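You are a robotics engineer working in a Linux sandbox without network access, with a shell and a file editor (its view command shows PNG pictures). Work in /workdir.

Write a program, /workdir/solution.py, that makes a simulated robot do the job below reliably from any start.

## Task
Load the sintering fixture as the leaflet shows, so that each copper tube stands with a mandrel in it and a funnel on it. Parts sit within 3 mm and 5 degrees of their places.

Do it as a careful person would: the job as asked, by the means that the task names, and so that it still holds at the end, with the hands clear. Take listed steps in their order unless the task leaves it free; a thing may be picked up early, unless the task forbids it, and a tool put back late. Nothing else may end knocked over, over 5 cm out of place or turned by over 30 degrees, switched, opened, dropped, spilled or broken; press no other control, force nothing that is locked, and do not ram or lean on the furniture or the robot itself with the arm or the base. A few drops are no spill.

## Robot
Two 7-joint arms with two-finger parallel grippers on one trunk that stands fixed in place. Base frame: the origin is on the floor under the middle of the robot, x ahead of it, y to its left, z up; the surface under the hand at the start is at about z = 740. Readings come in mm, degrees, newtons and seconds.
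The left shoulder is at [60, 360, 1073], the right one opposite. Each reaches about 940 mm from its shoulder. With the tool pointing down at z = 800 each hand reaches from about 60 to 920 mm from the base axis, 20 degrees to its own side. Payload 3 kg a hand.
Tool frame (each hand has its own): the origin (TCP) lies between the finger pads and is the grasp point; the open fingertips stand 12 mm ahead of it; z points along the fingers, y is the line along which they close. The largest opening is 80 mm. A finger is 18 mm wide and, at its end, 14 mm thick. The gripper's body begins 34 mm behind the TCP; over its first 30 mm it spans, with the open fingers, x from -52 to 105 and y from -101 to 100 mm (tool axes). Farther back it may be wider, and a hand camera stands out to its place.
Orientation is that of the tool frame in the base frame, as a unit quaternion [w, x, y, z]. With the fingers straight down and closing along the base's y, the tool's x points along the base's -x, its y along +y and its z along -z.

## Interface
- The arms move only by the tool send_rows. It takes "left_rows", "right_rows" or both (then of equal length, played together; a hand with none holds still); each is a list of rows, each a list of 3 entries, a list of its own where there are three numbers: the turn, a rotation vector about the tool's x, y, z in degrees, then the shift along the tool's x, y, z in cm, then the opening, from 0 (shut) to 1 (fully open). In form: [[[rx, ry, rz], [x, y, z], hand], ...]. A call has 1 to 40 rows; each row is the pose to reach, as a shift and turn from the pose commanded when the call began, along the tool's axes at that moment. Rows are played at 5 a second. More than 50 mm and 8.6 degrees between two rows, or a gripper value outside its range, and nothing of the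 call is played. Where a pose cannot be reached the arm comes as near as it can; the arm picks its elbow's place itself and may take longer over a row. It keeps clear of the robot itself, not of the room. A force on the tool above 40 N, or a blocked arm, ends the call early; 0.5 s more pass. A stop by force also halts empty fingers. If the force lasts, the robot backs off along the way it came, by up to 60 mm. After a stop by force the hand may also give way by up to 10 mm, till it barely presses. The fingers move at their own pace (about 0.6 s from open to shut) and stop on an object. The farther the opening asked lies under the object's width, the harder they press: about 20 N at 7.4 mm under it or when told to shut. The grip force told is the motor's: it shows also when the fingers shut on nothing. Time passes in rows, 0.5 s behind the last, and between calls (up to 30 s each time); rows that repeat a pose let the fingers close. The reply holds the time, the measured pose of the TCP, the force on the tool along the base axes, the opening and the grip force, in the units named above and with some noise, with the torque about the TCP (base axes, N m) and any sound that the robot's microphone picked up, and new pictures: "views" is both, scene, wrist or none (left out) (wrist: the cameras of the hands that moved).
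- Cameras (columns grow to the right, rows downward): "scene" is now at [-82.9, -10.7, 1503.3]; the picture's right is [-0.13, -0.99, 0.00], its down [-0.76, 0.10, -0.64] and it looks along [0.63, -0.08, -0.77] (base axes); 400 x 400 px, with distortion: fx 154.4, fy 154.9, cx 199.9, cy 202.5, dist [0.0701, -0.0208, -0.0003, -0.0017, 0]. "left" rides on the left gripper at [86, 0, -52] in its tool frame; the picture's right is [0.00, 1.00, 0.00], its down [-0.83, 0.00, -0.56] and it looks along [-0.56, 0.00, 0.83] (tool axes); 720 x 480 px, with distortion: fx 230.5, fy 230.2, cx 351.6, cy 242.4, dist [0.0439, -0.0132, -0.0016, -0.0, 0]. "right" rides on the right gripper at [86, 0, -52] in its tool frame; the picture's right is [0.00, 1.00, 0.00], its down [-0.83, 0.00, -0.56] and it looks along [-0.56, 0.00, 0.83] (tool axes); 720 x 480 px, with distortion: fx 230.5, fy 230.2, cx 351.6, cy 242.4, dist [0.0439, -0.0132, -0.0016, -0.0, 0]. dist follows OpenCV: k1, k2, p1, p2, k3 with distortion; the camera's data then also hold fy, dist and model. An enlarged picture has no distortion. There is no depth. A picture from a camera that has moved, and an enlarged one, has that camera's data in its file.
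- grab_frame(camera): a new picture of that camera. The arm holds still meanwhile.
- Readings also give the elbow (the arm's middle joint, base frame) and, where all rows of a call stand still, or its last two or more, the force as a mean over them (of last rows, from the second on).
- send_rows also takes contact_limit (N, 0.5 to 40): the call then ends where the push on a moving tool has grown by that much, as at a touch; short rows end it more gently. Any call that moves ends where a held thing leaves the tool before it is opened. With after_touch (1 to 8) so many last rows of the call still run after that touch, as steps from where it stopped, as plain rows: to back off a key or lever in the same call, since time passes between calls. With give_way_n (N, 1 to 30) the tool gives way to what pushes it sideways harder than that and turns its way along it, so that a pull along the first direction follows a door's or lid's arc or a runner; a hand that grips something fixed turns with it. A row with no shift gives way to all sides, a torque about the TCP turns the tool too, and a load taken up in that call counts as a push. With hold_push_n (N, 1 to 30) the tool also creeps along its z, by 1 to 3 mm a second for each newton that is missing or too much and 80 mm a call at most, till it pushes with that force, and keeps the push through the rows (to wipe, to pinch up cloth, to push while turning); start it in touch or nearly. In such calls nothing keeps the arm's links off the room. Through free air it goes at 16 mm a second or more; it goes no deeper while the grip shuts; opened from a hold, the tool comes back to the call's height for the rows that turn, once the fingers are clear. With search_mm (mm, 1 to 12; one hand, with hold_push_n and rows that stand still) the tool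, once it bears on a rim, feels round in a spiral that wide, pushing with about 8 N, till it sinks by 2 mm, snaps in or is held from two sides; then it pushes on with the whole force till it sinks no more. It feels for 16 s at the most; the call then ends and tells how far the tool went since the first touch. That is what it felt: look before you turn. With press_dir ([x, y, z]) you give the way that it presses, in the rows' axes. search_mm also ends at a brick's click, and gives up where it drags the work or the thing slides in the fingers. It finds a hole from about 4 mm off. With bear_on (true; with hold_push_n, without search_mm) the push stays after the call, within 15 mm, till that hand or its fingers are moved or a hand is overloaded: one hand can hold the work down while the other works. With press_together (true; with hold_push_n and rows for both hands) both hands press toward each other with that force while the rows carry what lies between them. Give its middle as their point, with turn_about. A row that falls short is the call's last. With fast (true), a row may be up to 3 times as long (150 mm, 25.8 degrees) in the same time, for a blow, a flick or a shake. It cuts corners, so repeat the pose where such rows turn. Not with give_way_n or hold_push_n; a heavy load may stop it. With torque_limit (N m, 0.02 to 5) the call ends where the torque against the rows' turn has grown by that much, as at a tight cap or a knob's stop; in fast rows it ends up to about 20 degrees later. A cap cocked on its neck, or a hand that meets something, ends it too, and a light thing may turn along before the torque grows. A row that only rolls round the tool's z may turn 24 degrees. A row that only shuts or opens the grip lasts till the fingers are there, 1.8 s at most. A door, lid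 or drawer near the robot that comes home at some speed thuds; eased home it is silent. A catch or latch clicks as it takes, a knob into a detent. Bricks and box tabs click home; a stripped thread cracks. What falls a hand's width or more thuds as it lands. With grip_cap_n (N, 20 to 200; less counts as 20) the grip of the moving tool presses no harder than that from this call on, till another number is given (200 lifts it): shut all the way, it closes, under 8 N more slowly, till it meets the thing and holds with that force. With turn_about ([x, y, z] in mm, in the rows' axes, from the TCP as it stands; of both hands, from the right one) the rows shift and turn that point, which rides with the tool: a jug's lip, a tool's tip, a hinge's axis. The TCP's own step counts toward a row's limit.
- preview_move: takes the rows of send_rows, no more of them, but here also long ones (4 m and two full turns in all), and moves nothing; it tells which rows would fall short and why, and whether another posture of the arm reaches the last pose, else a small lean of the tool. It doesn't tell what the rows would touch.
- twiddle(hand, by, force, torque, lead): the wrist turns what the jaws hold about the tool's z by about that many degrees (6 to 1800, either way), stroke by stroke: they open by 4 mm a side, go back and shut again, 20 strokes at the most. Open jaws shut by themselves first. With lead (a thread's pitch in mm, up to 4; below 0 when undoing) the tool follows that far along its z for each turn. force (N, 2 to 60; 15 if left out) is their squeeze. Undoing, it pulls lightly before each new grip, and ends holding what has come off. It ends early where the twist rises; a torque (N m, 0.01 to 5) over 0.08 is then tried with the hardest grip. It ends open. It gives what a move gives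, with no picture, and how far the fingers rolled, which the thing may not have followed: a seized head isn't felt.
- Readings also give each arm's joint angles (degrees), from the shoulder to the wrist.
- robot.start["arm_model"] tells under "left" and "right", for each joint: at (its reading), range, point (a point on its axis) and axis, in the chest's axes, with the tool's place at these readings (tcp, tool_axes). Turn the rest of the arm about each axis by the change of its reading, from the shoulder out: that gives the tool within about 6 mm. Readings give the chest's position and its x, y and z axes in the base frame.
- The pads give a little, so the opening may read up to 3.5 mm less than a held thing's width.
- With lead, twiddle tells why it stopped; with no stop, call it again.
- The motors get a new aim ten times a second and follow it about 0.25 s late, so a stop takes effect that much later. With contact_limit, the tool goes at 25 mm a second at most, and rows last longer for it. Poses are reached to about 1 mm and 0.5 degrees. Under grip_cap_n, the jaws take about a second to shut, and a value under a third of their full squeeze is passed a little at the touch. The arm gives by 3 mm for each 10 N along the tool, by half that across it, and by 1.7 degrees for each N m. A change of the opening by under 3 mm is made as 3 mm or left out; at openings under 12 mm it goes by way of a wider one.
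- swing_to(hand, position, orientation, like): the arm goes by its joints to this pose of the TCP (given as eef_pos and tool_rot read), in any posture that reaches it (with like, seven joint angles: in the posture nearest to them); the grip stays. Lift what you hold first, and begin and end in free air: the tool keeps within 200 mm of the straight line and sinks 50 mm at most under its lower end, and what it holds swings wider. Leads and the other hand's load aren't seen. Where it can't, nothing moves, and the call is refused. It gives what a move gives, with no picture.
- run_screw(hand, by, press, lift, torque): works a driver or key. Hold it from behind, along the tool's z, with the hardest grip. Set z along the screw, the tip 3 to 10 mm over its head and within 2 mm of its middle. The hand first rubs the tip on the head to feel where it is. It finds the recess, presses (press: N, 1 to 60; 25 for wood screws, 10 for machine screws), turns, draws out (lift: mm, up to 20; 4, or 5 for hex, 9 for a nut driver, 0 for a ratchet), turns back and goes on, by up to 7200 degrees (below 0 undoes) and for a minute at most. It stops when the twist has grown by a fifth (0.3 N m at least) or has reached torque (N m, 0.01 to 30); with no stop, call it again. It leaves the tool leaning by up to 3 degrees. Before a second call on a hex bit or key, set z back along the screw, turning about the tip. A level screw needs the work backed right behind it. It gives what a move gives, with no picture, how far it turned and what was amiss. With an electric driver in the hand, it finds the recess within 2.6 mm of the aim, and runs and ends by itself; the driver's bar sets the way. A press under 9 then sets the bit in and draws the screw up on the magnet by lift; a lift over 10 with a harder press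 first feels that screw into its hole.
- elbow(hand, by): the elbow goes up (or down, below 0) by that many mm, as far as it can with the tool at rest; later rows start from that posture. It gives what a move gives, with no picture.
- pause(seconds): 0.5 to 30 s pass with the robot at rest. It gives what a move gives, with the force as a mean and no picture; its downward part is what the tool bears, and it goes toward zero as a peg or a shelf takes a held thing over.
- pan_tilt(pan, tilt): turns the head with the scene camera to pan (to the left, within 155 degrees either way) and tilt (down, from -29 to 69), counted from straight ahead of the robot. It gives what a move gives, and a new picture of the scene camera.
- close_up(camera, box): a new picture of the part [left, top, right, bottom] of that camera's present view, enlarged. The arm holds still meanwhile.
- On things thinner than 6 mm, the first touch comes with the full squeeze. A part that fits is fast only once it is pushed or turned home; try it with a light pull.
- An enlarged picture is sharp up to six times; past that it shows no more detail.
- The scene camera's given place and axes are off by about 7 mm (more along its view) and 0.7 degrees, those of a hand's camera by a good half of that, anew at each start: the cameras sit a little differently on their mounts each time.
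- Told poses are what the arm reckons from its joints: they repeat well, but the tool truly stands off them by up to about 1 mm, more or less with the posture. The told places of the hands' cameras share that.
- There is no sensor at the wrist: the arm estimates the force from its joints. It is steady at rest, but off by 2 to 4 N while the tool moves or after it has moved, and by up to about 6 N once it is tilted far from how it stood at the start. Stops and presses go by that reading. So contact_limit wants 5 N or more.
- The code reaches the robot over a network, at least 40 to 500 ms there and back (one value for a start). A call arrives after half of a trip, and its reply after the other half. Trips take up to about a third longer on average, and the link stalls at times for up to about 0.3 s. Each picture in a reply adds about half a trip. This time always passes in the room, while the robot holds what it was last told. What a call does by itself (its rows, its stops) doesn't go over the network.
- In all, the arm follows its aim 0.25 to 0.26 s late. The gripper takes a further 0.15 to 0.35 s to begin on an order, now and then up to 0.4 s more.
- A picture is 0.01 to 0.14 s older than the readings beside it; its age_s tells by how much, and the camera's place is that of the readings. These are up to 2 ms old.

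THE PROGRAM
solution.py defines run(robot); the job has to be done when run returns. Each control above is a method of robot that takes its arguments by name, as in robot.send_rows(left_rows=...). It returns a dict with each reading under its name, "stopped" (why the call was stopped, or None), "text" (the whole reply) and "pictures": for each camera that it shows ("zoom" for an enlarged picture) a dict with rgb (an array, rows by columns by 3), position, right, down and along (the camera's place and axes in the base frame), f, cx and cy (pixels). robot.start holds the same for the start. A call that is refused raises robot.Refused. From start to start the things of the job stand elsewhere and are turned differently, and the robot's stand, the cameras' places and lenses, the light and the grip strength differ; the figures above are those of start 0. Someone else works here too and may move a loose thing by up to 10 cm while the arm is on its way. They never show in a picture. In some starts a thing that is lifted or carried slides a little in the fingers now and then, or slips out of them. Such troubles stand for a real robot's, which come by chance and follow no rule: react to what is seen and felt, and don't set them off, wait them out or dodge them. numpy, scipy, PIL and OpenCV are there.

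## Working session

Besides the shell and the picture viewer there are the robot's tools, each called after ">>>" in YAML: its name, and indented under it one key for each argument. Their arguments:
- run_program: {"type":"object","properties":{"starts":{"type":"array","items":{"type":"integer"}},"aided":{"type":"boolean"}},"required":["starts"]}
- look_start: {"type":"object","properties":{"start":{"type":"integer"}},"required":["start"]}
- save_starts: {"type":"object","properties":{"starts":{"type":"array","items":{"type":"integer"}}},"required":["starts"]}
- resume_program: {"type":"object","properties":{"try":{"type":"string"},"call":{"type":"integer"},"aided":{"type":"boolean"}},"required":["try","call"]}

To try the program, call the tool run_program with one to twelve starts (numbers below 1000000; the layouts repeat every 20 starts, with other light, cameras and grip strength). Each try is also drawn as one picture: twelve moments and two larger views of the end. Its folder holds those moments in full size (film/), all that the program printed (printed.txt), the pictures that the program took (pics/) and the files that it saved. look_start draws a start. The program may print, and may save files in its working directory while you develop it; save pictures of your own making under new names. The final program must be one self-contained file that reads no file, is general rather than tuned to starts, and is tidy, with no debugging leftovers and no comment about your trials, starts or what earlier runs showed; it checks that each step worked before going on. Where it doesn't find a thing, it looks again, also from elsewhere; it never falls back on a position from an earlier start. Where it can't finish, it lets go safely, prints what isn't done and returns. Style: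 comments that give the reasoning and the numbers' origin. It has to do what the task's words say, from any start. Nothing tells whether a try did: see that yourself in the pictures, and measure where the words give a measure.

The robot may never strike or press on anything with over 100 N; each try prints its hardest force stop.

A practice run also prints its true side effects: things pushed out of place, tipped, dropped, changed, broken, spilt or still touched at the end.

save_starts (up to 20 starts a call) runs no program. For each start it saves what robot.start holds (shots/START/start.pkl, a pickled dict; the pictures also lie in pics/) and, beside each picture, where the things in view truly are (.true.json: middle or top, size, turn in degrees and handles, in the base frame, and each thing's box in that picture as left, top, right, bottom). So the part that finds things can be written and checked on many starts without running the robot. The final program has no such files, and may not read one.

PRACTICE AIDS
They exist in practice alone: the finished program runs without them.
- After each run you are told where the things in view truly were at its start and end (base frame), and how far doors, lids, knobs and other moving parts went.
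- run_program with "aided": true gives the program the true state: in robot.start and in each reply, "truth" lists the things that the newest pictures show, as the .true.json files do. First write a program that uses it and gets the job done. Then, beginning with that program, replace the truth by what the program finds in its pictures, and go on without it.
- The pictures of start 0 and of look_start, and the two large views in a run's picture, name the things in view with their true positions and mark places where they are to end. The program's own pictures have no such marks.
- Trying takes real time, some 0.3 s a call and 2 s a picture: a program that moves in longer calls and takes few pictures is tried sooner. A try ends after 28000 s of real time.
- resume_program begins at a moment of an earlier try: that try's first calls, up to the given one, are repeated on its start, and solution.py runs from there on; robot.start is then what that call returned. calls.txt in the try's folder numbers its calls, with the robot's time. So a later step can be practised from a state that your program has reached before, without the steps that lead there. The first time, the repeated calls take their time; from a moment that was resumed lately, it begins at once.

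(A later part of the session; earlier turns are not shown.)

```bash
cd /workdir && cat src/a_geometry.py src/b_vision.py
```

```text
"""Load the sintering fixture as its leaflet shows.

Order of the leaflet: two ceramic posts into the base's outer holes, the guide bar
onto the posts, three tubes through the bar, a mandrel into each tube, a funnel onto
each tube.

Everything is found by laying the outline of a known shape on the edges in the hand
cameras' pictures. The clamped base is the target that calibrates those cameras. Each
part is measured where it stands, again in the fingers, and once more in its seat.

Lengths are mm, angles degrees, forces N. A shape's frame has its origin in the middle
of its underside, z up and x along its length.
"""
import copy
import itertools

import cv2
import numpy as np
from scipy.optimize import least_squares
from scipy.spatial.transform import Rotation

TABLE = 740.0
UP = np.array([0.0, 0.0, 1.0])


# ------------------------------------------------------------------ geometry

def turn(vector):
    return Rotation.from_rotvec(vector, degrees=True).as_matrix()


def turn_of(matrix):
    return Rotation.from_matrix(matrix).as_rotvec(degrees=True)


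def unit(v):
    return v / np.maximum(np.linalg.norm(v, axis=-1, keepdims=True), 1e-9)


def length(v):
    return float(np.linalg.norm(v))


def wrap(angle, period=360.0):
    return (angle + period / 2) % period - period / 2


def bearing(v):
    return float(np.degrees(np.arctan2(v[1], v[0])))


def grid(*axes):
    return np.stack(np.meshgrid(*axes, indexing="ij"), -1).reshape(-1, len(axes))


def spaced(low, high, step):
    return np.linspace(low, high, int(np.ceil(abs(high - low) / step)) + 1)


def circle(count):
    angles = np.linspace(0, 2 * np.pi, count, endpoint=False)
    return np.c_[np.cos(angles), np.sin(angles), 0 * angles]


class Pose:
    """A frame: origin p, and axes as the columns of R."""

    def __init__(self, p=(0, 0, 0), R=np.eye(3)):
        self.p, self.R = np.array(p, float), np.array(R, float)

    def __matmul__(self, other):
        return Pose(self.out(other.p), self.R @ other.R)

    def out(self, points):
        return np.asarray(points, float) @ self.R.T + self.p

    def into(self, points):
        return (np.asarray(points, float) - self.p) @ self.R

    def inverse(self):
        return Pose(-self.p @ self.R, self.R.T)

    def moved(self, shift):
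        return Pose(self.p + shift, self.R)

    def nudged(self, by, about):
        """Shifted by by[:3] and turned by by[3:], both in the frame `about`."""
        return about @ Pose(by[:3], turn(by[3:])) @ about.inverse() @ self

    @property
    def yaw(self):
        return bearing(self.R[:, 0])

    @property
    def tilt(self):
        return float(np.degrees(np.arccos(np.clip(self.R[2, 2], -1, 1))))


def upright(p, yaw=0.0):
    return Pose(p, turn([0, 0, yaw]))


def pierced(box, eye, points):
    """Which points have the box (low corner, high corner) between them and the eye."""
    rays = points - eye
    cuts = (box[:, None] - eye) / np.where(abs(rays) < 1e-9, 1e-9, rays)
    enter, leave = cuts.min(0).max(1), cuts.max(0).min(1)
    return (enter < leave) & (enter < 1) & (leave > 0)


# ------------------------------------------------------------------ shapes
# In a shape's own frame, outline(eye) gives the edges seen from `eye` as points, their
# tangents and their weights, and hides(eye, points) tells which points it covers.
# `skin` is a cloud of surface points for clearance checks.

class Block:
    """A box with a row of holes, given as (x, radius); they show at the foot of a chamfer."""

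    CHAMFER = 1.7

    def __init__(self, size, holes=()):
        self.size, self.holes = np.array(size, float), holes
        a, b, self.height = self.size / [2, 2, 1]
        self.box = np.array([(-a, -b, 0), (a, b, self.height)])
        cloud = grid(spaced(-a, a, 7), spaced(-b, b, 7), spaced(0, self.height, 8))
        self.skin = cloud[(abs(cloud[:, 0]) == a) | (abs(cloud[:, 1]) == b) | (cloud[:, 2] == self.height)]

    def outline(self, eye):
        half, points, tangents = self.size / 2, [], []
        for across, sign in itertools.product((0, 1), (-1, 1)):
            along = np.eye(3)[1 - across]
            run = spaced(2 - half[1 - across], half[1 - across] - 2, 3 if across else 2)
            foot = run[:, None] * along + sign * half[across] * np.eye(3)[across]
            # A side that is seen clearly adds its lower edge, thinly: shadow blurs it.
            edges = [foot + self.height * UP]
            if sign * eye[across] - half[across] > 0.15 * eye[2]:
                edges.append(foot[::3])
            points += edges
            tangents += [np.tile(along, (len(edge), 1)) for edge in edges]
        for x, radius in self.holes:
            points.append(radius * circle(16) + [x, 0, self.height - self.CHAMFER])
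            tangents.append(np.cross(UP, circle(16)))
        points = np.vstack(points)
        return points, np.vstack(tangents), np.ones(len(points))

    def hides(self, eye, points):
        return pierced(self.box + [[0.6], [-0.6]], eye, points)


class Turned:
    """A solid of revolution; the profile (z, radius) runs up its outside."""

    def __init__(self, profile, mouth=None):
        self.outside = np.array(profile, float)
        self.height, self.radius = self.outside[-1, 0], self.outside[:, 1].max()
        top = [(self.height, 0)] if mouth is None else [(self.height, mouth), (self.height - 1, mouth)]
        self.profile = np.vstack([(0, 0), self.outside, top])
        self.skin = np.vstack([self.radius_at(z) * circle(int(self.radius) + 5) + z * UP
                               for z in spaced(0, self.height, 5)])

    def radius_at(self, z):
        return np.interp(z, *self.outside.T, left=0, right=0)

    def contains(self, points):
        return np.hypot(points[..., 0], points[..., 1]) < self.radius_at(points[..., 2]) - 0.25

    def outline(self, eye):
        """Only its ends and steps tell how far the part is along its axis, so the edges
        near them weigh five times as much as the middle of a long flank."""
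        far, towards = max(np.hypot(eye[0], eye[1]), 1e-6), np.arctan2(eye[1], eye[0])
        steps = np.diff(self.profile, axis=0)
        normals = unit(np.c_[-steps[:, 1], steps[:, 0]])
        rows = []
        # Flanks: the two lines on each cone along which the sight grazes it.
        for (z0, r0), (dz, dr) in zip(self.profile, steps):
            cosine = (r0 + dr / dz * (eye[2] - z0)) / far if dz > 2 else 1
            if abs(cosine) < 1:
                up = spaced(0.7, dz - 0.7, 2)[:, None]
                weights = 0.4 + 1.6 * np.exp(-(np.minimum(up, dz - up) / 10) ** 2)
                for angle in towards + np.arccos(cosine) * np.array([-1, 1]):
                    out = np.array([np.cos(angle), np.sin(angle), 0])
                    run = dr / dz * out + UP
                    rows.append(np.hstack([r0 * out + z0 * UP + up * run, 0 * up + unit(run), weights]))
        # Rims: where a face in sight meets one out of sight, or makes a sharp corner.
        # A rim seen edge-on would count twice on one line, so its weight is halved; from
        # over 200 mm away it is only a few pixels across, and counts ever less.
        for k in range(1, len(steps)):
            z, r = self.profile[k]
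            out = circle(int(24 + 2 * r))
            facing = [n[0] * (eye[2] - z) + n[1] * (out @ eye - r) > 0 for n in normals[k - 1:k + 1]]
            sharp = normals[k - 1] @ normals[k] < 0.6
            keep = (facing[0] != facing[1]) | (sharp & facing[0] & facing[1])
            weight = min(2, 0.8 + r / 4) * (min(1, 0.5 + abs(eye[2] - z) / far) if keep.all() else 1)
            weight *= min(1, 200 / length(eye - z * UP)) ** 2
            rows.append(np.c_[r * out + z * UP, np.cross(UP, out), np.full(len(out), weight)][keep])
        rows = np.vstack(rows)
        sight = rows[:, None, :3] + unit(eye - rows[:, :3])[:, None] * np.arange(1.5, 70, 1.5)[:, None]
        rows = rows[~self.contains(sight).any(1)]
        return rows[:, :3], rows[:, 3:6], rows[:, 6]

    def hides(self, eye, points):
        """Each line of sight is tried where it passes nearest to the axis."""
        rays = unit(eye - points) + 1e-9
        nearest = -(points * rays)[:, :2].sum(1) / (rays[:, :2] ** 2).sum(1)
        ends = np.sort(([0.1, self.height - 0.1] - points[:, 2:]) / rays[:, 2:], axis=1)
        along = np.maximum(np.clip(nearest, *ends.T)[:, None] + [-8, -3, 0, 3, 8], 0)
        return self.contains(points[:, None] + rays[:, None] * along[..., None]).any(1)

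    def lying(self, point, pointing):
        """Its pose at rest on its side, the middle over the point and the top pointing
        that way. It tilts to where its middle comes lowest."""
        z, r = self.outside.T
        tilts = np.radians(np.arange(-12, 12.5, 0.5))
        heights = (np.outer(np.cos(tilts), r) - np.outer(np.sin(tilts), z - self.height / 2)).max(1)
        R = turn([0, 0, pointing]) @ turn([0, 90 - np.degrees(tilts[heights.argmin()]), 0])
        return Pose(point + heights.min() * UP - R[:, 2] * self.height / 2, R)


class Group:
    """Shapes that stand together, each as (shape, pose)."""

    def __init__(self, members):
        self.members = members

    def outline(self, eye):
        rows = []
        for k, (shape, pose) in enumerate(self.members):
            points, tangents, weights = shape.outline(pose.into(eye))
            row = np.c_[pose.out(points), tangents @ pose.R.T, weights]
            rows.append(row[~Group(self.members[:k] + self.members[k + 1:]).hides(eye, row[:, :3])])
        rows = np.vstack(rows)
        return rows[:, :3], rows[:, 3:6], rows[:, 6]

    def hides(self, eye, points):
        hidden = np.zeros(len(points), bool)
        for shape, pose in self.members:
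            hidden |= shape.hides(pose.into(eye), pose.into(points))
        return hidden


class Leaflet:
    """An A3 sheet that stands on its long edge and leans back along y by 28 degrees."""

    WIDTH, SLOPE = 420, 298
    PLANE = Pose(R=turn([90 - 28, 0, 0]))

    def __init__(self):
        # The skin is a little larger and 3 mm nearer, for the error in finding it.
        self.skin = self.points(grid(spaced(-220, 220, 10), spaced(0, self.SLOPE + 10, 10))) - [0, 3, 0]

    def points(self, uv):
        return uv @ self.PLANE.R[:, :2].T

    def outline(self, eye):
        sides = grid([-self.WIDTH / 2, self.WIDTH / 2], spaced(5, self.SLOPE - 5, 5))
        top = grid(spaced(5 - self.WIDTH / 2, self.WIDTH / 2 - 5, 5), [self.SLOPE])
        tangents = np.vstack([0 * sides + [0, 1], 0 * top + [1, 0]])
        return self.points(np.vstack([sides, top])), self.points(tangents), np.ones(len(tangents))

    def hides(self, eye, points):
        box = np.array([(-self.WIDTH / 2, 0, -2), (self.WIDTH / 2, self.SLOPE, -1)])
        return pierced(box, self.PLANE.into(eye), self.PLANE.into(points))


def middle(shape, pose):
    return pose.out(shape.height / 2 * UP)


def course(shape, pose):
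    """Which way a thing points on the table; None for a round one that stands."""
    if isinstance(shape, Turned):
        return bearing(pose.R[:, 2]) if 20 < pose.tilt < 160 else None
    return pose.yaw


# Sizes of the kit, measured from enlarged side and top views of each piece.
POST_X, TUBE_X = (-95.0, 95.0), (-48.0, 0.0, 48.0)
BASE = Block((236, 70, 28), [(x, 5.15) for x in POST_X] + [(x, 6.2) for x in TUBE_X])
BAR = Block((220, 36, 12), [(x, 4.6) for x in POST_X] + [(x, 6.7) for x in TUBE_X])
CLAMP = Block((26, 22, 40))
SHORT_STAND, LONG_STAND = Block((88, 56, 30)), Block((132, 56, 30))
POST = Turned([(0, 4), (1, 5), (18, 5), (18, 9), (63, 9), (63, 4), (77, 4), (81, 2)])
TUBE = Turned([(0, 4.2), (8, 6), (110, 6)], mouth=4.8)
MANDREL = Turned([(0, 1.9), (4, 3.5), (131, 3.5), (135, 1.9)])
FUNNEL = Turned([(0, 12), (34, 12), (40.5, 17), (50, 17)], mouth=14.5)
LEAFLET = Leaflet()
ALONE = Group([])

# ------------------------------------------------------------------ pictures

# The hand camera in the tool frame, as the robot's description gives it; its axes are
# the picture's right, its down and the line of sight.
MOUNT = Pose((86, 0, -52), Rotation.from_matrix(
    [[0, -0.8268, -0.5625], [1, 0, 0], [0, -0.5625, 0.8268]]).as_matrix())


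def finger_boxes(gap):
    """Both fingers as boxes (low corner, high corner) in the tool frame: the 18 x 14 mm
    ends, and the shanks, which step outward in two stages."""
    boxes = []
    for inner, outer, wide, back, front in ((0, 14, 9, -11, 12), (3, 20, 10, -21, -11), (7, 27, 11, -36, -21)):
        boxes.append(((-wide, gap / 2 + inner, back), (wide, gap / 2 + outer, front)))
        boxes.append(((-wide, -gap / 2 - outer, back), (wide, -gap / 2 - inner, front)))
    return np.array(boxes, float)


def told_camera(picture):
    axes = np.column_stack([picture[k] for k in ("right", "down", "along")])
    return Pose(picture["position"], Rotation.from_matrix(axes).as_matrix())


def pixels(lens, local):
    """Pixels of points given in the camera's frame (OpenCV's lens model)."""
    depth = np.maximum(local[..., 2], 1e-3)
    x, y = local[..., 0] / depth, local[..., 1] / depth
    if "dist" in lens:
        k1, k2, p1, p2, _ = lens["dist"]
        r2 = np.minimum(x * x + y * y, 3.5)  # the polynomial folds back outside the picture
        gain = 1 + k1 * r2 + k2 * r2 * r2
        x, y = (x * gain + 2 * p1 * x * y + p2 * (r2 + 2 * x * x),
                y * gain + 2 * p2 * x * y + p1 * (r2 + 2 * y * y))
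    return np.stack([lens["f"] * x + lens["cx"], lens.get("fy", lens["f"]) * y + lens["cy"]], -1)


def tones(rgb):
    """Brightness, blue against red and green against both, on a log scale, so that
    light and colour cast only shift them. The +12 keeps the grain in the darks down."""
    r, g, b = np.moveaxis(np.log(np.asarray(rgb, np.float32) + 12), -1, 0)
    return np.stack([(r + g + b) / 3, b - r, g - (r + b) / 2], -1)


def slopes(image, blur):
    smooth = cv2.GaussianBlur(image, (0, 0), blur)
    return [cv2.Sobel(smooth, cv2.CV_32F, dx, 1 - dx, ksize=3) / 8 for dx in (1, 0)]


def edge_field(du, dv, floor):
    """Edge direction as (cos, sin) of twice its normal's angle, times a strength that
    saturates at 1 above `floor`. Clutter averages to nothing against an outline, and a
    faint true edge counts almost as much as a bold false one."""
    uu, vv, uv = (du * du).sum(-1), (dv * dv).sum(-1), (du * dv).sum(-1)
    return np.stack([uu - vv, 2 * uv], -1) / (uu + vv + floor ** 2)[..., None]


def sample(image, uv):
    """The image's values between its pixels."""
    uv = np.clip(uv, 0, np.array(image.shape[1::-1]) - 1.001)
    u, v = np.moveaxis(uv.astype(int), -1, 0)
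    a, b = (uv % 1)[..., :1], (uv % 1)[..., 1:]
    return ((1 - b) * ((1 - a) * image[v, u] + a * image[v, u + 1])
            + b * ((1 - a) * image[v + 1, u] + a * image[v + 1, u + 1]))


class View:
    """One picture of a hand's camera, with where the tool stood for it."""

    FAINT = 0.008  # slope of a tone, per pixel, at which an edge stands out from the grain

    def __init__(self, picture, arm):
        self.lens, self.arm, self.gap = picture, arm, arm.gap
        self.told = told_camera(picture) @ MOUNT.inverse()
        toned = tones(picture["rgb"])
        du, dv = slopes(toned, 1.0)
        self.tones, self.du, self.dv, self.field = (
            image.astype(np.float16) for image in (toned, du, dv, edge_field(du, dv, self.FAINT)))

    def as_from(self, told):
        """This view as if the tool had stood there."""
        view = copy.copy(self)
        view.told = told
        return view

    @property
    def tool(self):
        return self.told.moved(self.arm.bias)

    @property
    def camera(self):
        return self.tool @ self.arm.mount

    def project(self, points):
        return pixels(self.lens, self.camera.into(points))

    def scale(self, point):
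        """Pixels per mm at a point."""
        return self.lens["f"] / max(self.camera.into(point)[2], 30.0)

    def sees(self, points):
        """Which points are in the picture and not behind the gripper."""
        local = self.camera.into(points)
        uv = pixels(self.lens, local)
        rows, columns = self.tones.shape[:2]
        seen = ((local[:, 2] > 20) & (uv > 3).all(1) & (uv < [columns - 4, rows - 4]).all(1)
                & (local[:, 1] < 0.82 * local[:, 2]))  # the gripper's body fills the lower margin
        low = np.flatnonzero(seen & (local[:, 1] > 0.2 * local[:, 2]))  # the fingers' part of the picture
        for box in finger_boxes(self.gap + 1):
            seen[low] &= ~pierced(box, self.arm.mount.p, self.tool.into(points[low]))
        return seen

    def shows(self, colour, points, among):
        """How much of a colour class there is at each of the points that is in sight."""
        points = points[self.sees(points) & ~among.hides(self.camera.p, points)]
        return colour(sample(self.tones, self.project(points)) - self.arm.table_tone)

    def room(self):
        """A mask of the pixels that show the room rather than the gripper."""
        rows, columns = self.tones.shape[:2]
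        mask = np.zeros((rows, columns), np.float32)
        mask[4:min(rows - 4, int(self.lens["cy"] + 0.82 * self.lens["f"])), 4:-4] = 1
        for box in finger_boxes(self.gap):
            corners = grid(*(box + [[-2], [2]]).T)
            cv2.fillConvexPoly(mask, cv2.convexHull(self.project(self.tool.out(corners)).astype(np.int32)), 0)
        return mask

    def redraw(self, image, points):
        """The image's values at a sheet of points (rows by columns by 3); 0 outside it."""
        uv = np.clip(self.project(points), -9, 9999).astype(np.float32)
        return cv2.remap(image, uv, None, cv2.INTER_LINEAR)


# ------------------------------------------------------------------ fitting a shape

class Trace:
    """The part of a shape's outline that one view should show, among other things."""

    def __init__(self, view, shape, pose, among):
        points, tangents, weights = shape.outline(pose.into(view.camera.p))
        world = pose.out(points)
        keep = view.sees(world) & ~among.hides(view.camera.p, world)
        self.whole = weights.sum()
        self.view, self.points, self.weights = view, points[keep], weights[keep]
        self.uv = view.project(world[keep])
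        along = unit(view.project(pose.out(self.points + 0.1 * tangents[keep])) - self.uv)
        self.normals = np.c_[along[:, 1], -along[:, 0]]
        self.doubled = np.c_[self.normals[:, 0] ** 2 - self.normals[:, 1] ** 2, 2 * self.normals.prod(1)]

    def snap(self, window):
        """Finds the edge next to each point, at most `window` pixels off, to a fraction
        of a pixel. `agree` (0 to 1) tells how clear it is and how well it runs along."""
        offsets = np.arange(-window, window + 0.1, 0.5)
        line = self.uv[:, None] + offsets[:, None] * self.normals[:, None]
        n = self.normals[:, None]
        slope = np.linalg.norm(sample(self.view.du, line) * n[..., :1] + sample(self.view.dv, line) * n[..., 1:], axis=-1)
        left, middle, right = slope[:, :-2], slope[:, 1:-1], slope[:, 2:]
        peaks = (middle >= left) & (middle > right)
        merit = peaks * np.sqrt(middle) * np.exp(-(offsets[1:-1] / window) ** 2)
        best = np.arange(len(slope)), merit.argmax(1)
        a, b, c = left[best], middle[best], right[best]
        self.offsets = offsets[1:-1][best[1]] + np.clip(0.25 * (a - c) / np.minimum(a - 2 * b + c, -1e-9), -0.3, 0.3)
        self.found = self.uv + self.offsets[:, None] * self.normals
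        self.agree = peaks[best] * np.clip((sample(self.view.field, self.found) * self.doubled).sum(1), 0, 1)
        return self

    def misfit(self, pose):
        return ((self.view.project(pose.out(self.points)) - self.found) * self.normals).sum(1)


class Fit:
    """A fitted pose. `support` is the share of the visible outline that lies on edges."""

    def __init__(self, pose, traces, penalty=0.0):
        self.pose, self.traces = pose, traces
        weights = np.concatenate([t.weights for t in traces])
        hits = np.concatenate([t.agree * np.exp(-(t.offsets / 1.5) ** 2) for t in traces])
        self.seen = weights.sum() / max(sum(t.whole for t in traces), 1)
        self.support = float(hits @ weights / weights.sum()) if weights.sum() > 8 else 0.0
        self.merit = self.support - penalty


def search(views, shape, pose, about, spans, among, keep):
    """The best few nudges on a grid that reaches `spans` to either side."""
    traces = [Trace(view, shape, pose, among) for view in views]
    traces = [t for t in traces if len(t.points)]
    if not traces or not any(spans):
        return [np.zeros(6)]
    # A grid step moves the outline by about `step` pixels; the edges are blurred to match.
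    main = max(traces, key=lambda t: t.view.scale(pose.p))
    rates = np.array([np.percentile(np.linalg.norm(
        main.view.project(pose.nudged(e, about).out(main.points)) - main.uv, axis=1), 90) for e in np.eye(6)])
    step = 2.5
    while np.prod(2 * np.ceil(np.array(spans) * rates / step) + 1) > 15000:
        step *= 1.15
    counts = np.ceil(np.array(spans) * rates / step).astype(int)
    nudges = grid(*[np.linspace(-s, s, 2 * n + 1) for s, n in zip(spans, counts)])
    turns = turn(nudges[:, 3:])
    score = np.zeros(len(nudges))
    for t in traces:
        field = cv2.GaussianBlur(t.view.field.astype(np.float32), (0, 0), 0.5 * step)
        field[[0, -1]], field[:, [0, -1]] = 0, 0
        some = slice(None, None, len(t.points) // 150 + 1)
        frame = t.view.camera.inverse() @ about
        local = about.into(pose.out(t.points[some]))
        wanted = t.doubled[some] * t.weights[some, None] * some.step
        for batch in np.array_split(np.arange(len(nudges)), len(nudges) // 1000 + 1):
            moved = frame.out(local @ turns[batch].transpose(0, 2, 1) + nudges[batch, None, :3])
            uv = np.clip(np.rint(pixels(t.view.lens, moved)), 0, np.array(field.shape[1::-1]) - 1).astype(int)
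            score[batch] += np.einsum("npk,pk->n", field[uv[..., 1], uv[..., 0]], wanted)
    best = []
    while len(best) < keep and score.max() > -np.inf:
        best.append(nudges[score.argmax()])
        score[(abs(nudges - best[-1]) * rates < 2.5 * step).all(1)] = -np.inf
    return best


def fit(views, shape, pose, spans, spread, about=None, among=ALONE, keep=4):
    """Fits a shape near `pose`. Its six freedoms are shifts along and turns about the
    axes of `about`; `spans` is how far to search in each, and `spread` the standard
    deviation expected of each (0 holds it still)."""
    about = about or pose
    spread = np.array(spread, float)
    free = np.flatnonzero(spread)
    fits = []
    for nudge in search(views, shape, pose, about, spans, among, keep):
        nudge = nudge.copy()
        for window in (7, 5, 3, 3):
            now = pose.nudged(nudge, about)
            traces = [Trace(view, shape, now, among).snap(window) for view in views]
            errors = np.concatenate([t.misfit(now) for t in traces])
            rates = np.array([np.concatenate([t.misfit(pose.nudged(nudge + 0.05 * e, about)) for t in traces])
                              for e in np.eye(6)[free]]).T
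            rates = (rates - errors[:, None]) / 0.05
            # Neighbouring edge points err alike, so each is trusted to 1.5 pixels only.
            trust = np.concatenate([t.agree * t.weights for t in traces]) / 1.5 ** 2
            change = np.zeros(len(free))
            for _ in range(5):
                w = trust / (1 + ((errors + rates @ change) / (0.25 * window)) ** 2)
                change = -np.linalg.solve(rates.T * w @ rates + np.diag(spread[free] ** -2.0),
                                          rates.T @ (w * errors) + nudge[free] / spread[free] ** 2)
            nudge[free] += change
        now = pose.nudged(nudge, about)
        fits.append(Fit(now, [Trace(view, shape, now, among).snap(3) for view in views],
                        0.004 * np.sum((nudge[free] / spread[free]) ** 2)))
    return max(fits, key=lambda f: f.merit)


def fit_resting(views, shape, pose, along, across, swing, among=ALONE):
    """Fits a thing that rests on the table. A round part on its side may be propped up."""
    pointing = course(shape, pose)
    if pointing is None:
        return fit(views, shape, pose, (along, across, 0, 0, 0, 0), (along, across, 0.3, 0, 0, 0), among=among)
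    spans = along, across, 0, 0, 0, swing
    if isinstance(shape, Turned):
        return fit(views, shape, pose, spans, (along, across, 1, 0, 2, swing), upright(middle(shape, pose), pointing), among)
    return fit(views, shape, pose, spans, (along, across, 0.3, 0, 0, swing), among=among)


def fit_seated(views, shape, pose, among):
    """Fits a part that should stand in a hole, where it has a little play."""
    return fit(views, shape, pose, (0,) * 6, (0.7, 0.7, 0.7, 1, 1, 0), among=among)


def fit_held(own, side, shape, grip, swing, among):
    """A held part's pose in the tool, and the fit. The hand's own views were taken a little
    apart, so what lies behind the part can't pass for its ends in both. Even so they hardly
    tell a slide from a swing; the other hand's view from the side does. The part may have slid
    by as much as the pads are long, or swung on them; that has to fit clearly better."""
    tool = own[-1].tool
    views = [view.as_from(own[-1].told) for view in own] + [side]
    about = upright(tool.p, bearing(tool.R[:, 1]) - 90)
    firm = fit(views, shape, tool @ grip, (0,) * 6, (0.7, 0.6, 0.7, 0.3, 0.6, 0.3), about, among)
    slid = fit(views, shape, tool @ grip, (2, 0, 26, 0, swing, 0), (1.5, 1, 14, 0.3, swing / 2, 0.3), about, among, 6)
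    found = slid if slid.merit > firm.merit + 0.03 else firm
    log("  hand", "SLID" if found is slid else "", about.into(firm.pose.p) - about.into((tool @ grip).p), firm.support, about.into(slid.pose.p) - about.into((tool @ grip).p), slid.support, np.array([Fit(found.pose, [t]).support * 100 for t in found.traces]), tag=(own[-1], found), side=side)  #DEV
    return tool.inverse() @ found.pose, found


def calibrate(arm, views, base):
    """Corrects the camera's mount (told to some 4 mm and 0.4 degrees) from views of the
    clamped base under several turns of the tool; returns the base's pose."""
    traces = []
    for view in views:
        found = fit([view], BASE, base, (14, 14, 0, 0, 0, 2.5), (9, 9, 4, 0.7, 0.7, 2))
        if found.support > 0.5:
            traces += found.traces
    if len(traces) < 4:
        return None
    spread = np.array([4, 4, 4, 0.5, 0.5, 0.5, 20, 20, 1, 5])

    def apply(x):
        arm.mount = MOUNT.nudged(x[:6], MOUNT)
        return upright([*(base.p[:2] + x[6:8]), TABLE + x[8]], base.yaw + x[9])

    def residuals(x):
        pose = apply(x)
        errors = np.concatenate([t.misfit(pose) * np.sqrt(t.agree) for t in traces])
        return np.r_[np.arcsinh(errors / 0.4) * 0.4, x / spread]

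    x = least_squares(residuals, np.zeros(10)).x
    for _ in range(2):
        traces = [Trace(t.view, BASE, apply(x), ALONE).snap(3) for t in traces]
        x = least_squares(residuals, x).x
    return apply(x)
```

```bash
cd /workdir && cat src/c_survey.py src/d_arm.py src/e_plan.py
```

```text
# ------------------------------------------------------------------ finding things on the table

# Colour classes, from 0 to 1, of tones relative to the table's.

def ramp(value, low, high):
    return np.clip((value - low) / (high - low), 0, 1)


def black(tone):
    return ramp(tone[..., 0], -0.25, -0.6)


def steel(tone):
    return ramp(tone[..., 1], 0.02, 0.11) * ramp(tone[..., 1], 0.6, 0.4) * ramp(tone[..., 0], -0.8, -0.5)


def blue(tone):
    return ramp(tone[..., 1], 0.4, 0.7)


def copper(tone):
    return ramp(tone[..., 1], -0.25, -0.5)


def colourless(tone):
    return 1 - copper(tone) - blue(tone)


def table_tone(view):
    """The table fills most of the picture under the camera, so its tone is the median."""
    points = grid(np.arange(480, 760, 8.0), view.camera.p[1] * 0.5 + np.arange(-240, 240, 8.0), [TABLE])
    return np.median(sample(view.tones, view.project(points[view.sees(points)])), axis=0)


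class Plan:
    """The table as seen from straight above, redrawn from wide views at a chosen height.
    What lies at that height falls on the same cells in all views; the rest smears."""

    CELL = 2.0
    XS, YS = np.arange(230, 1050, CELL), np.arange(-620, 570, CELL)

    def __init__(self, views):
        self.views, self.shape = views, (len(self.XS), len(self.YS))

    def mean(self, z, feature):
        """A feature of the redrawn tones, averaged over the views; near ones count most."""
        points = grid(self.XS, self.YS, [z]).reshape(*self.shape, 3)
        total, weights = 0, 0.02
        for view in self.views:
            layer = view.redraw(np.dstack([view.tones - view.arm.table_tone, view.room()]).astype(np.float32), points)
            seen = cv2.erode(layer[..., 3], np.ones((5, 5)))
            weight = (seen * (400 / np.linalg.norm(points - view.camera.p, axis=-1)) ** 3)[..., None]
            total, weights = total + feature(layer[..., :3]) * weight, weights + weight
        return (total / weights).astype(np.float32)

    def peaks(self, score, count, apart):
        """The highest cells, as (row, column), at least `apart` mm from each other."""
        score, cells = score.copy(), []
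        for _ in range(count):
            cells.append(np.unravel_index(score.argmax(), score.shape))
            cv2.circle(score, (int(cells[-1][1]), int(cells[-1][0])), int(apart / self.CELL), -9, -1)
        return cells

    def place(self, cell):
        return np.array([self.XS[cell[0]], self.YS[cell[1]], TABLE])

    def rectangles(self, size, colour, count):
        """Likely poses of a box's top face: edges all round it, and the right colour inside
        it but not beside it."""
        maps = self.mean(TABLE + size[2], lambda image: np.dstack([edge_field(*slopes(image, 0.7), 0.02), colour(image)]))
        cosine, sine, tint = cv2.split(maps)
        a, b = size[0] / 2, size[1] / 2
        reach = int((np.hypot(a, b) + 14) / self.CELL)
        offsets = grid(*[np.arange(-reach, reach + 1) * self.CELL] * 2)
        best, yaws = np.full(self.shape, -9, np.float32), np.zeros(self.shape)

        def correlate(image, kernel):
            return cv2.filter2D(image, -1, kernel.reshape(2 * reach + 1, -1).astype(np.float32), borderType=cv2.BORDER_CONSTANT)

        for yaw in np.arange(0, 180, 180 / round(a / 2)):
            u, v = abs(offsets @ turn([0, 0, yaw])[:2, :2]).T
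            sides = np.exp(-((v - b) / 2.5) ** 2) * (u < a)
            ends = np.exp(-((u - a) / 2.5) ** 2) * (v < b)
            edges = 0.6 * sides / sides.sum() - 0.4 * ends / ends.sum()
            inside = (u < a - 2) & (v < b - 2)
            beside = (u < a + 12) & (v < b + 12) & ((u > a + 3) | (v > b + 3))
            score = (correlate(cosine, edges * np.cos(np.radians(2 * yaw)))
                     - correlate(sine, edges * np.sin(np.radians(2 * yaw)))
                     + 0.5 * correlate(tint, inside / inside.sum() - beside / beside.sum()))
            yaws[score > best] = yaw
            best = np.maximum(best, score)
        return [upright(self.place(cell), yaws[cell]) for cell in self.peaks(best, count, max(b, a / 4))]

    def blobs(self, heights, colour, count):
        """Places over which the colour shows at all of these heights."""
        score = np.mean([self.mean(TABLE + z, lambda image: colour(image)[..., None]) for z in heights], axis=0)
        score = cv2.GaussianBlur(score, (0, 0), 2.5)
        return [self.place(cell) for cell in self.peaks(score, count, 30) if score[cell] > 0.55]


def best_views(views, pose, count=4):
    """The views that show a place largest."""
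    around = pose.out(grid([-30, 30], [-20, 20], [20]))
    return sorted(views, key=lambda v: (-v.sees(around).sum(), -v.scale(pose.p)))[:count]


def find_leaflet(views, base):
    """The leaflet's print agrees between the views only when they are redrawn on its own
    plane, so leaning planes behind the base are tried in turn."""
    us, vs = np.arange(-480, 480, 5.0), np.arange(15, 285, 5.0)
    sheet = LEAFLET.points(grid(us, vs)).reshape(len(us), len(vs), 3)
    prints = []
    for view in views:
        fine, coarse = (cv2.GaussianBlur(view.tones[..., 0].astype(np.float32), (0, 0), blur) for blur in (1.5, 6))
        prints.append(np.tanh((fine - coarse) / 0.15) * view.room())
    guesses = []
    for yaw, behind in grid(np.arange(-122, -57, 4.0), np.arange(40, 330, 8.0)):
        plane = upright(base.p + [behind, 0, 0], yaw)
        layers = np.array([view.redraw(image, plane.out(sheet)) for view, image in zip(views, prints)])
        agreement = np.convolve((layers.sum(0) ** 2 - (layers ** 2).sum(0)).sum(1), np.ones(80), "same")
        guesses.append((agreement.max(), upright(plane.out([us[agreement.argmax()], 0, 0]), yaw)))
    return fit_resting(views, LEAFLET, max(guesses, key=lambda g: g[0])[1], 150, 12, 3)

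# ------------------------------------------------------------------ the arms

class GiveUp(Exception):
    """The job can't go on."""


class FellShort(GiveUp):
    """A joint has come to its end on the way to a pose."""


class Stance(Pose):
    """A tool pose with the fingers closing level. At yaw 0 and pitch 0 they point down
    and the camera is on the robot's side; pitch leans the gripper over to the camera's
    side. Yaw isn't wrapped, so that moves turn the wrist the way its range allows."""

    def __init__(self, p, yaw, pitch=0.0):
        super().__init__(p, turn([0, 0, yaw]) @ turn([0, 180 - pitch, 0]))
        self.heading, self.pitch = float(yaw), float(pitch)

    def at(self, p):
        return Stance(p, self.heading, self.pitch)

    def moved(self, shift):
        return self.at(self.p + shift)

    def level(self, z):
        return self.at([*self.p[:2], z])

    def towards(self, other, share):
        return Stance(self.p + share * (other.p - self.p), self.heading + share * (other.heading - self.heading),
                      self.pitch + share * (other.pitch - self.pitch))


class Arm:
    """One arm with its gripper and camera. Its world is that of its camera's told places,
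    which agree with each other best; the TCP's readings lie a mm or two off them."""

    def __init__(self, robot, name):
        self.robot, self.name = robot, name
        self.side = 1 if name == "left" else -1
        self.shoulder = np.array([60.0, 360.0 * self.side, 1073.0])
        self.mount, self.bias, self.table_tone = MOUNT, np.zeros(3), np.zeros(3)
        self.part = None  # what it holds
        self.failed = []  # stances in which a pick or a placing came to nothing
        self.lens = robot.start["pictures"][name]
        self.aim = told_camera(self.lens) @ MOUNT.inverse()  # the commanded pose
        self.offset = self.aim.p - robot.start[name + "_eef_pos"]
        self.note(robot.start)
        self.opening = min(self.gap, 80.0)
        # At rest it is clear of the other arm's work, with its camera on the fixture.
        self.rest = Stance([340, 500 * self.side, 1090], -45 * self.side, 20)
        yaw = self.unwrapped(bearing(self.aim.R[:, 1]) - 90, self.aim.p)
        self.stance = Stance(self.aim.p, yaw, np.degrees(np.arctan2(-self.aim.R[2, 0], -self.aim.R[2, 2])))

    def note(self, reply):
        w, *xyz = reply[self.name + "_tool_rot"]
        self.tool = Pose(reply[self.name + "_eef_pos"] + self.offset, Rotation.from_quat([*xyz, w]).as_matrix())
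        self.force = np.array(reply[self.name + "_wrist_force"])
        self.gap = float(reply[self.name + "_finger_gap"])

    def unwrapped(self, yaw, p):
        """The last joint's range (-209 to 119) is lopsided by 45 degrees about the
        direction in which the arm reaches."""
        middle = bearing(p - self.shoulder) - 45 * self.side
        return middle + wrap(yaw - middle)

    def posture(self, stance):
        """With the elbow up: how far the wrist is from the shoulder, and the angles of its
        three joints. By the arm model the upper arm is 327 mm long and the forearm 393, its
        roll axis dips 12 degrees, and the wrist lies 207 mm up the tool's axis and 88 aside."""
        fingers, forearm = stance.R[:, 2], unit(stance.p - self.shoulder)
        for _ in range(4):
            aside = unit(forearm - (forearm @ fingers) * fingers)
            reach = stance.p - 207 * fingers - 88 * aside - self.shoulder
            span, hinge = length(reach), unit(np.cross(UP, reach))
            dip = np.degrees(np.arccos(min((span ** 2 + 393 ** 2 - 327 ** 2) / (2 * 393 * span), 1))) + 12
            forearm = turn(dip * hinge) @ unit(reach)
        bend = np.cross(forearm, fingers)
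        roll = stance.heading - bearing(reach)
        roll += wrap(bearing(aside @ stance.R * [-1, -1, 0]) - roll)
        return span, bearing([bend @ hinge, fingers @ hinge]), bearing([forearm @ fingers, length(bend)]), roll

    def strain(self, stance):
        """Under 0 where the pose is comfortably in reach, over 1 where it isn't reached.
        A straight wrist is avoided: passing through it, the arm winds itself up."""
        span, twist, bend, roll = self.posture(stance)
        return max((span - 660) / 45, (260 - span) / 60, (abs(twist) - 70) / 40, (35 - bend) / 25,
                   (abs(roll + 45 * self.side) - 125) / 27)

    def play(self, poses, **options):
        rows = [[turn_of(self.aim.R.T @ pose.R).tolist(), (self.aim.into(pose.p) / 10).tolist(), self.opening / 80]
                for pose in poses]
        reply = self.robot.send_rows(**{self.name + "_rows": rows}, **options)
        self.note(reply)
        if reply["stopped"] and "contact" not in str(options): log("STOP", self.name, self.tool.p, reply["stopped"][:150])  #DEV
        self.said = reply["text"]  #DEV
        return reply["stopped"]

    def go(self, *stances, pace=45.0, touch=None):
        """Moves through the stances on straight lines, `pace` mm a row, and tells whether
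        it arrived. With `touch` it goes gently and stops at that force.

        Each call lands with a fresh error of about 0.4 mm and 0.2 degrees, so rows are
        reckoned from the commanded pose; chasing the reading would add two such errors."""
        path, last = [], self.stance.at(self.aim.p)
        askew = turn_of(last.R.T @ self.aim.R)
        for stance in stances:
            angle = np.hypot(stance.heading - last.heading, stance.pitch - last.pitch) + length(askew)
            count = int(np.ceil(max(length(stance.p - last.p) / pace, angle / 8.0, 1e-6)))
            for share in np.arange(1, count + 1) / count:
                step = last.towards(stance, share)
                path.append((step, step @ Pose(R=turn((1 - share) * askew))))
            last, askew = stance, np.zeros(3)
        path.append(path[-1])  # a row at rest, so that a picture taken next is sharp and true
        for first in range(0, len(path), 40):
            part = path[first:first + 40]
            if self.play([pose for _, pose in part], **({"contact_limit": touch} if touch else {})):
                # The command is now the measured pose; after a touch it stays on the line.
                way = [(self.stance, self.aim)] + part
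                self.stance, near = min(way, key=lambda w: length(w[1].p - self.tool.p) + length(turn_of(w[1].R.T @ self.tool.R)))
                along, shift = unit(part[-1][1].p - self.aim.p), self.tool.p - near.p
                self.aim = Pose(near.p + (along * (shift @ along) if touch else shift), self.tool.R)
                self.stance = self.stance.at(self.aim.p)
                return False
            self.stance, self.aim = part[-1]
        # The reckoned command is drawn to the readings: slowly within their scatter, at
        # once beyond it.
        error, twist = self.tool.p - self.aim.p, turn_of(self.aim.R.T @ self.tool.R)
        self.aim = Pose(self.aim.p + error * (0.2 + 0.8 * ramp(length(error), 1, 3)),
                        self.aim.R @ turn(twist * (0.15 + 0.85 * ramp(length(twist), 0.4, 1.2))))
        if length(error) > 4: log("DRIFT", self.name, error, twist)  #DEV
        if length(error) > 12 or length(twist) > 5:
            raise FellShort("an arm can't reach a pose")
        return True

    def unwind(self):
        """Rises, and swings to its rest in the posture that it had at the start."""
        self.play([self.aim.moved(rise * UP) for rise in spaced(0, max(1080 - self.aim.p[2], 1), 25)])
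        x, y, z, w = Rotation.from_matrix(self.rest.R).as_quat()
        self.note(self.robot.swing_to(hand=self.name, position=(self.rest.p - self.offset).tolist(), orientation=[w, x, y, z],
                                      like=list(self.robot.start[self.name + "_joint angles"])))
        self.stance, self.aim = self.rest, self.tool

    def grip(self, opening):
        self.opening = float(np.clip(opening, 0, 80))
        self.play([self.aim] * 2)
        return self.gap

    def holds(self):
        """The pads give, so the gap may read up to 3.5 mm under the part's width."""
        return self.part is not None and -3.6 < self.gap - self.part.kind.width < 2

    def look(self, points=None, most=4.0):
        """A picture: the whole frame, or enlarged (`most` times at most) round the points."""
        if points is None:
            picture = self.robot.grab_frame(camera=self.name)["pictures"][self.name]
        else:
            frame = np.array(self.lens["rgb"].shape[1::-1], float)
            uv = np.clip(pixels(self.lens, (self.tool @ self.mount).into(points)), 0, frame)
            size = frame * min(1, max(1 / most, *(1.15 * np.ptp(uv, axis=0) / frame)))
            corner = np.clip((uv.min(0) + uv.max(0) - size) / 2, 0, frame - size)
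            box = [int(v) for v in (*corner, *(corner + size))]
            picture = self.robot.close_up(camera=self.name, box=box)["pictures"]["zoom"]
        view = View(picture, self)
        self.shift_world(0.3 * (view.tool.p - self.tool.p))
        return view

    def shift_world(self, by):
        self.offset, self.aim, self.tool = self.offset + by, self.aim.moved(by), self.tool.moved(by)


# ------------------------------------------------------------------ the kit and the room round it

class Kind:
    """One kind of part. It is gripped `hold` above its underside, where it is `width` wide.
    Its seats lie at `xs` along the base; going down, its underside meets the fixture at
    the height `entry` and comes to rest at `rest`. Some kinds wait in a stand, in holes
    44 mm apart whose floor is `floor` above the table."""

    def __init__(self, name, shape, colour, width, hold, xs, entry, rest, stand=None, floor=0):
        self.name, self.shape, self.colour, self.width, self.hold = name, shape, colour, width, hold
        self.xs, self.entry, self.rest, self.stand = xs, entry, rest, stand
        self.holes = [Pose((44 * (k - (len(xs) - 1) / 2), 0, floor)) for k in range(len(xs))]
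        self.opening = width + 14  # 7 mm of play for each finger
        self.rise = max(shape.height + 20, 75)  # the lift that takes it over its like

    def evidence(self, views, found, among):
        """How surely a fit shows a part of this kind: its support, less if the colour is wrong."""
        core = found.pose.out(self.shape.skin * [0.5, 0.5, 0.8] + 0.1 * self.shape.height * UP)
        tint = np.concatenate([view.shows(self.colour, core, among) for view in views])
        return found.support * min(1, 0.3 + tint.sum() / max(len(tint), 1))

    def stands_at(self, views, pose, among):
        return self.evidence(views, fit_seated(views, self.shape, pose, among), among)

    def guesses(self, plan, fallen):
        """Poses that a loose part of this kind might have; on its side only if it has fallen."""
        shape = self.shape
        if shape is BAR:
            return plan.rectangles(BAR.size, black, 4)
        if shape is FUNNEL:
            sides = itertools.product(plan.blobs((8, 16, 24), blue, 6) if fallen else [], range(0, 360, 45))
            return [upright(p) for p in plan.blobs((12, 24, 36, 48), blue, 6)] + [shape.lying(*side) for side in sides]
        # From above a rod's thickest stretch is a narrow rectangle. It may lie on a block.
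        stretch = np.ptp(shape.outside[shape.outside[:, 1] == shape.radius, 0])
        return [shape.lying(pose.p + z * UP, pose.yaw + flip) for z in ((0, 29) if fallen else ())
                for pose in plan.rectangles((stretch, 2 * shape.radius, z + shape.radius), self.colour, 4)
                for flip in (0, 180)]


# In the leaflet's order. Each part is held as high as the pads allow, so that the fingers
# stay above its neighbours; the bar so low that the fingertips just miss the table.
KIT = POSTS, BARS, TUBES, MANDRELS, FUNNELS = (
    Kind("post", POST, colourless, 18, 57, POST_X, 28, 10, SHORT_STAND, 12),
    Kind("guide bar", BAR, black, 36, 13.5, (0.0,), 91, 73),
    Kind("tube", TUBE, copper, 12, 97, TUBE_X, 85, 8, LONG_STAND, 6),
    Kind("mandrel", MANDREL, colourless, 7, 120, TUBE_X, 118, 16.5, LONG_STAND, 6),
    Kind("funnel", FUNNEL, blue, 34, 46, TUBE_X, 151.5, 85))

# The hand above its fingers, as boxes in the tool frame, measured with the other hand's
# camera: the body in three steps, the box on one side, the camera on the other, the
# camera's stalk, and the wrist.
BODY = np.array([((-23, -94, -44), (23, 94, -34)), ((-23, -102, -60), (23, 102, -44)),
                 ((-33, -105, -150), (33, 105, -60)), ((-53, -20, -90), (-22, 20, -44)),
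                 ((70, -20, -86), (108, 20, -44)), ((30, -12, -105), (80, 12, -56)),
                 ((-65, -65, -270), (65, 65, -110))], float)


class Hand:
    """A hand as a shape that stands in another camera's sight."""

    def __init__(self, gap):
        self.boxes = np.vstack([finger_boxes(gap + 1), BODY])

    def hides(self, eye, points):
        if length(eye - MOUNT.p) < 50:  # its own camera's views allow for it by themselves
            return np.zeros(len(points), bool)
        return np.any([pierced(box, eye, points) for box in self.boxes], axis=0)


class Thing:
    """Something in the room; its pose is None while it isn't known."""

    def __init__(self, shape, pose=None):
        self.shape, self.pose = shape, pose

    @property
    def skin(self):
        return self.pose.out(self.shape.skin)


class Part(Thing):
    def __init__(self, kind, pose, hole=None, seat=None):
        super().__init__(kind.shape, pose)
        self.kind = kind
        self.hole = hole  # its pose in its stand, while it waits there
        self.seat = seat  # its place along the base, once it sits there
        self.grip = None  # its pose in the tool's frame, while it is held


def distance(boxes, points):
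    """The least distance of the points from the boxes."""
    if not len(points):
        return np.inf
    outside = np.maximum(np.maximum(boxes[:, :1] - points, points - boxes[:, 1:]), 0)
    return float(np.sqrt((outside ** 2).sum(-1).min()))


def near(cloud, p, radius):
    return cloud[np.hypot(*(cloud[:, :2] - p[:2]).T) < radius]


def clearance(stance, gap, cloud):
    """How far the hand is from the cloud and the table. The fingertips may come to 1 mm
    from the table, whose height is known well."""
    fingers = finger_boxes(gap)
    down = -stance.R[2]
    tips, body = (stance.p[2] - TABLE - (boxes * down).max(1).sum(1).max() for boxes in (fingers, BODY))
    return min(distance(np.vstack([fingers, BODY]), stance.into(cloud)), body, np.inf if tips > 1 else 0)


def effort(arm, stance, gap, cloud, rise):
    """The cost of working in a stance, and `rise` above it; infinite if it is out of
    reach or too tight. What has failed once is next tried from another side."""
    strain = max(arm.strain(stance), arm.strain(stance.moved(rise * UP)))
    if strain > 0.9:
        return np.inf
    room = clearance(stance, gap, cloud)
    if room < 1.5:
        return np.inf
    askance = abs(stance.heading - bearing(stance.p - arm.shoulder))
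    failures = sum(length(s.p - stance.p) < 25 and abs(s.heading - stance.heading) < 25 for s in arm.failed)
    tight = 3 * max(1 - room / 16, 0) ** 2 + 2 * max(4 - room, 0)
    return 3 * max(strain + 0.3, 0) ** 2 + tight + abs(stance.pitch) / 24 + askance / 300 + failures


def squared(grip):
    """A part's pose in the tool once the pads have centred it and squared it up."""
    axis = unit(grip.R[:, 2] * [1, 0, 1])
    return Pose(grip.p * [1, 0, 1], np.column_stack([np.cross([0, 1, 0], axis), [0, 1, 0], axis]))


class Way:
    """A way to pick a part up, and what it costs."""

    def __init__(self, cost=np.inf, arm=None, part=None, stance=None, opening=0.0):
        self.cost, self.arm, self.part, self.stance, self.opening = cost, arm, part, stance, opening

    def __lt__(self, other):
        return self.cost < other.cost


def headings(shape, pose):
    """The headings at which the fingers close across a part."""
    pointing = course(shape, pose)
    return np.arange(0, 360, 15) if pointing is None else pointing + np.array([0, 180])


def grips(arm, part, pitch):
    """Ways to grip the part at this pitch. Beside a tall neighbour the bar may be taken
    off its middle, or with wide fingers from aside: closing slides it over."""
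    shifts = grid([0, -18, 18, -32, 32], [0, -4, 4, -8, 8, -13, 13, -18, 18]) if part.kind is BARS else [(0, 0)]
    # Leaning dips a corner of the 18 mm wide fingertip.
    lowest = TABLE + 1.2 + 12 * np.cos(np.radians(pitch)) + 9 * abs(np.sin(np.radians(pitch)))
    for (along, aside), heading in itertools.product(shifts, headings(part.shape, part.pose)):
        point = part.pose.out([along, aside, part.kind.hold])
        point[2] = max(point[2], lowest)
        yield Way((along / 22) ** 2 + abs(aside) / 12, arm, part, Stance(point, arm.unwrapped(heading, point), pitch),
                  max(part.kind.opening, part.kind.width + 2 * abs(aside) + 8))


def placing_stance(part, grip, goal, heading):
    """The stance near that heading which brings the part, held so, to the goal."""
    held, wanted = (bearing(-axis[[2, 0]]) for axis in (grip.R[:, 2], goal.R[:, 2] @ Stance(goal.p, heading).R))
    stance = Stance(goal.p, heading, wrap(held - wanted))
    if part.kind is BARS:
        stance = Stance(goal.p, heading + wrap(goal.yaw - (stance @ grip).yaw, 180), stance.pitch)
    return stance.moved(-stance.R @ grip.p)


def best_placing(arm, part, grip, goal, cloud, heading):
    """The cheapest way to set the part down, coming from that heading: (cost, stance).
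    Leaning far from the camera's side would put the fingers before the camera's view of it."""
    stances = [placing_stance(part, grip, goal, arm.unwrapped(h, goal.p)) for h in headings(part.shape, goal)]
    cloud = near(cloud, goal.p, 300)
    return min(((effort(arm, s, part.kind.opening, cloud, part.kind.rise) + abs(s.heading - heading) / 400
                 if -40 < s.pitch < 70 else np.inf, s) for s in stances), key=lambda option: option[0])


def best_way(arms, part, goal, cloud):
    """The cheapest way to bring a part to a goal in one grip. A part that lies is stood up
    by leaning the hand one way to take it and the other way to set it down."""
    best, around = Way(), near(cloud, part.pose.p, 330)
    for pitch, arm in itertools.product((0, 12, -12, 24, -24, 36, -36, 48, -48), arms):
        ways = [way for way in grips(arm, part, pitch) if way.cost + abs(pitch) / 24 < best.cost]
        for way in ways:
            way.cost += effort(arm, way.stance, way.opening, around, part.kind.rise)
        for way in sorted(ways)[:1 if course(part.shape, part.pose) is None else 3]:
            if way < best:
                grip = squared(way.stance.inverse() @ part.pose)
                way.cost += best_placing(arm, part, grip, goal, cloud, way.stance.heading)[0]
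                best = min(best, way)
    return best
```

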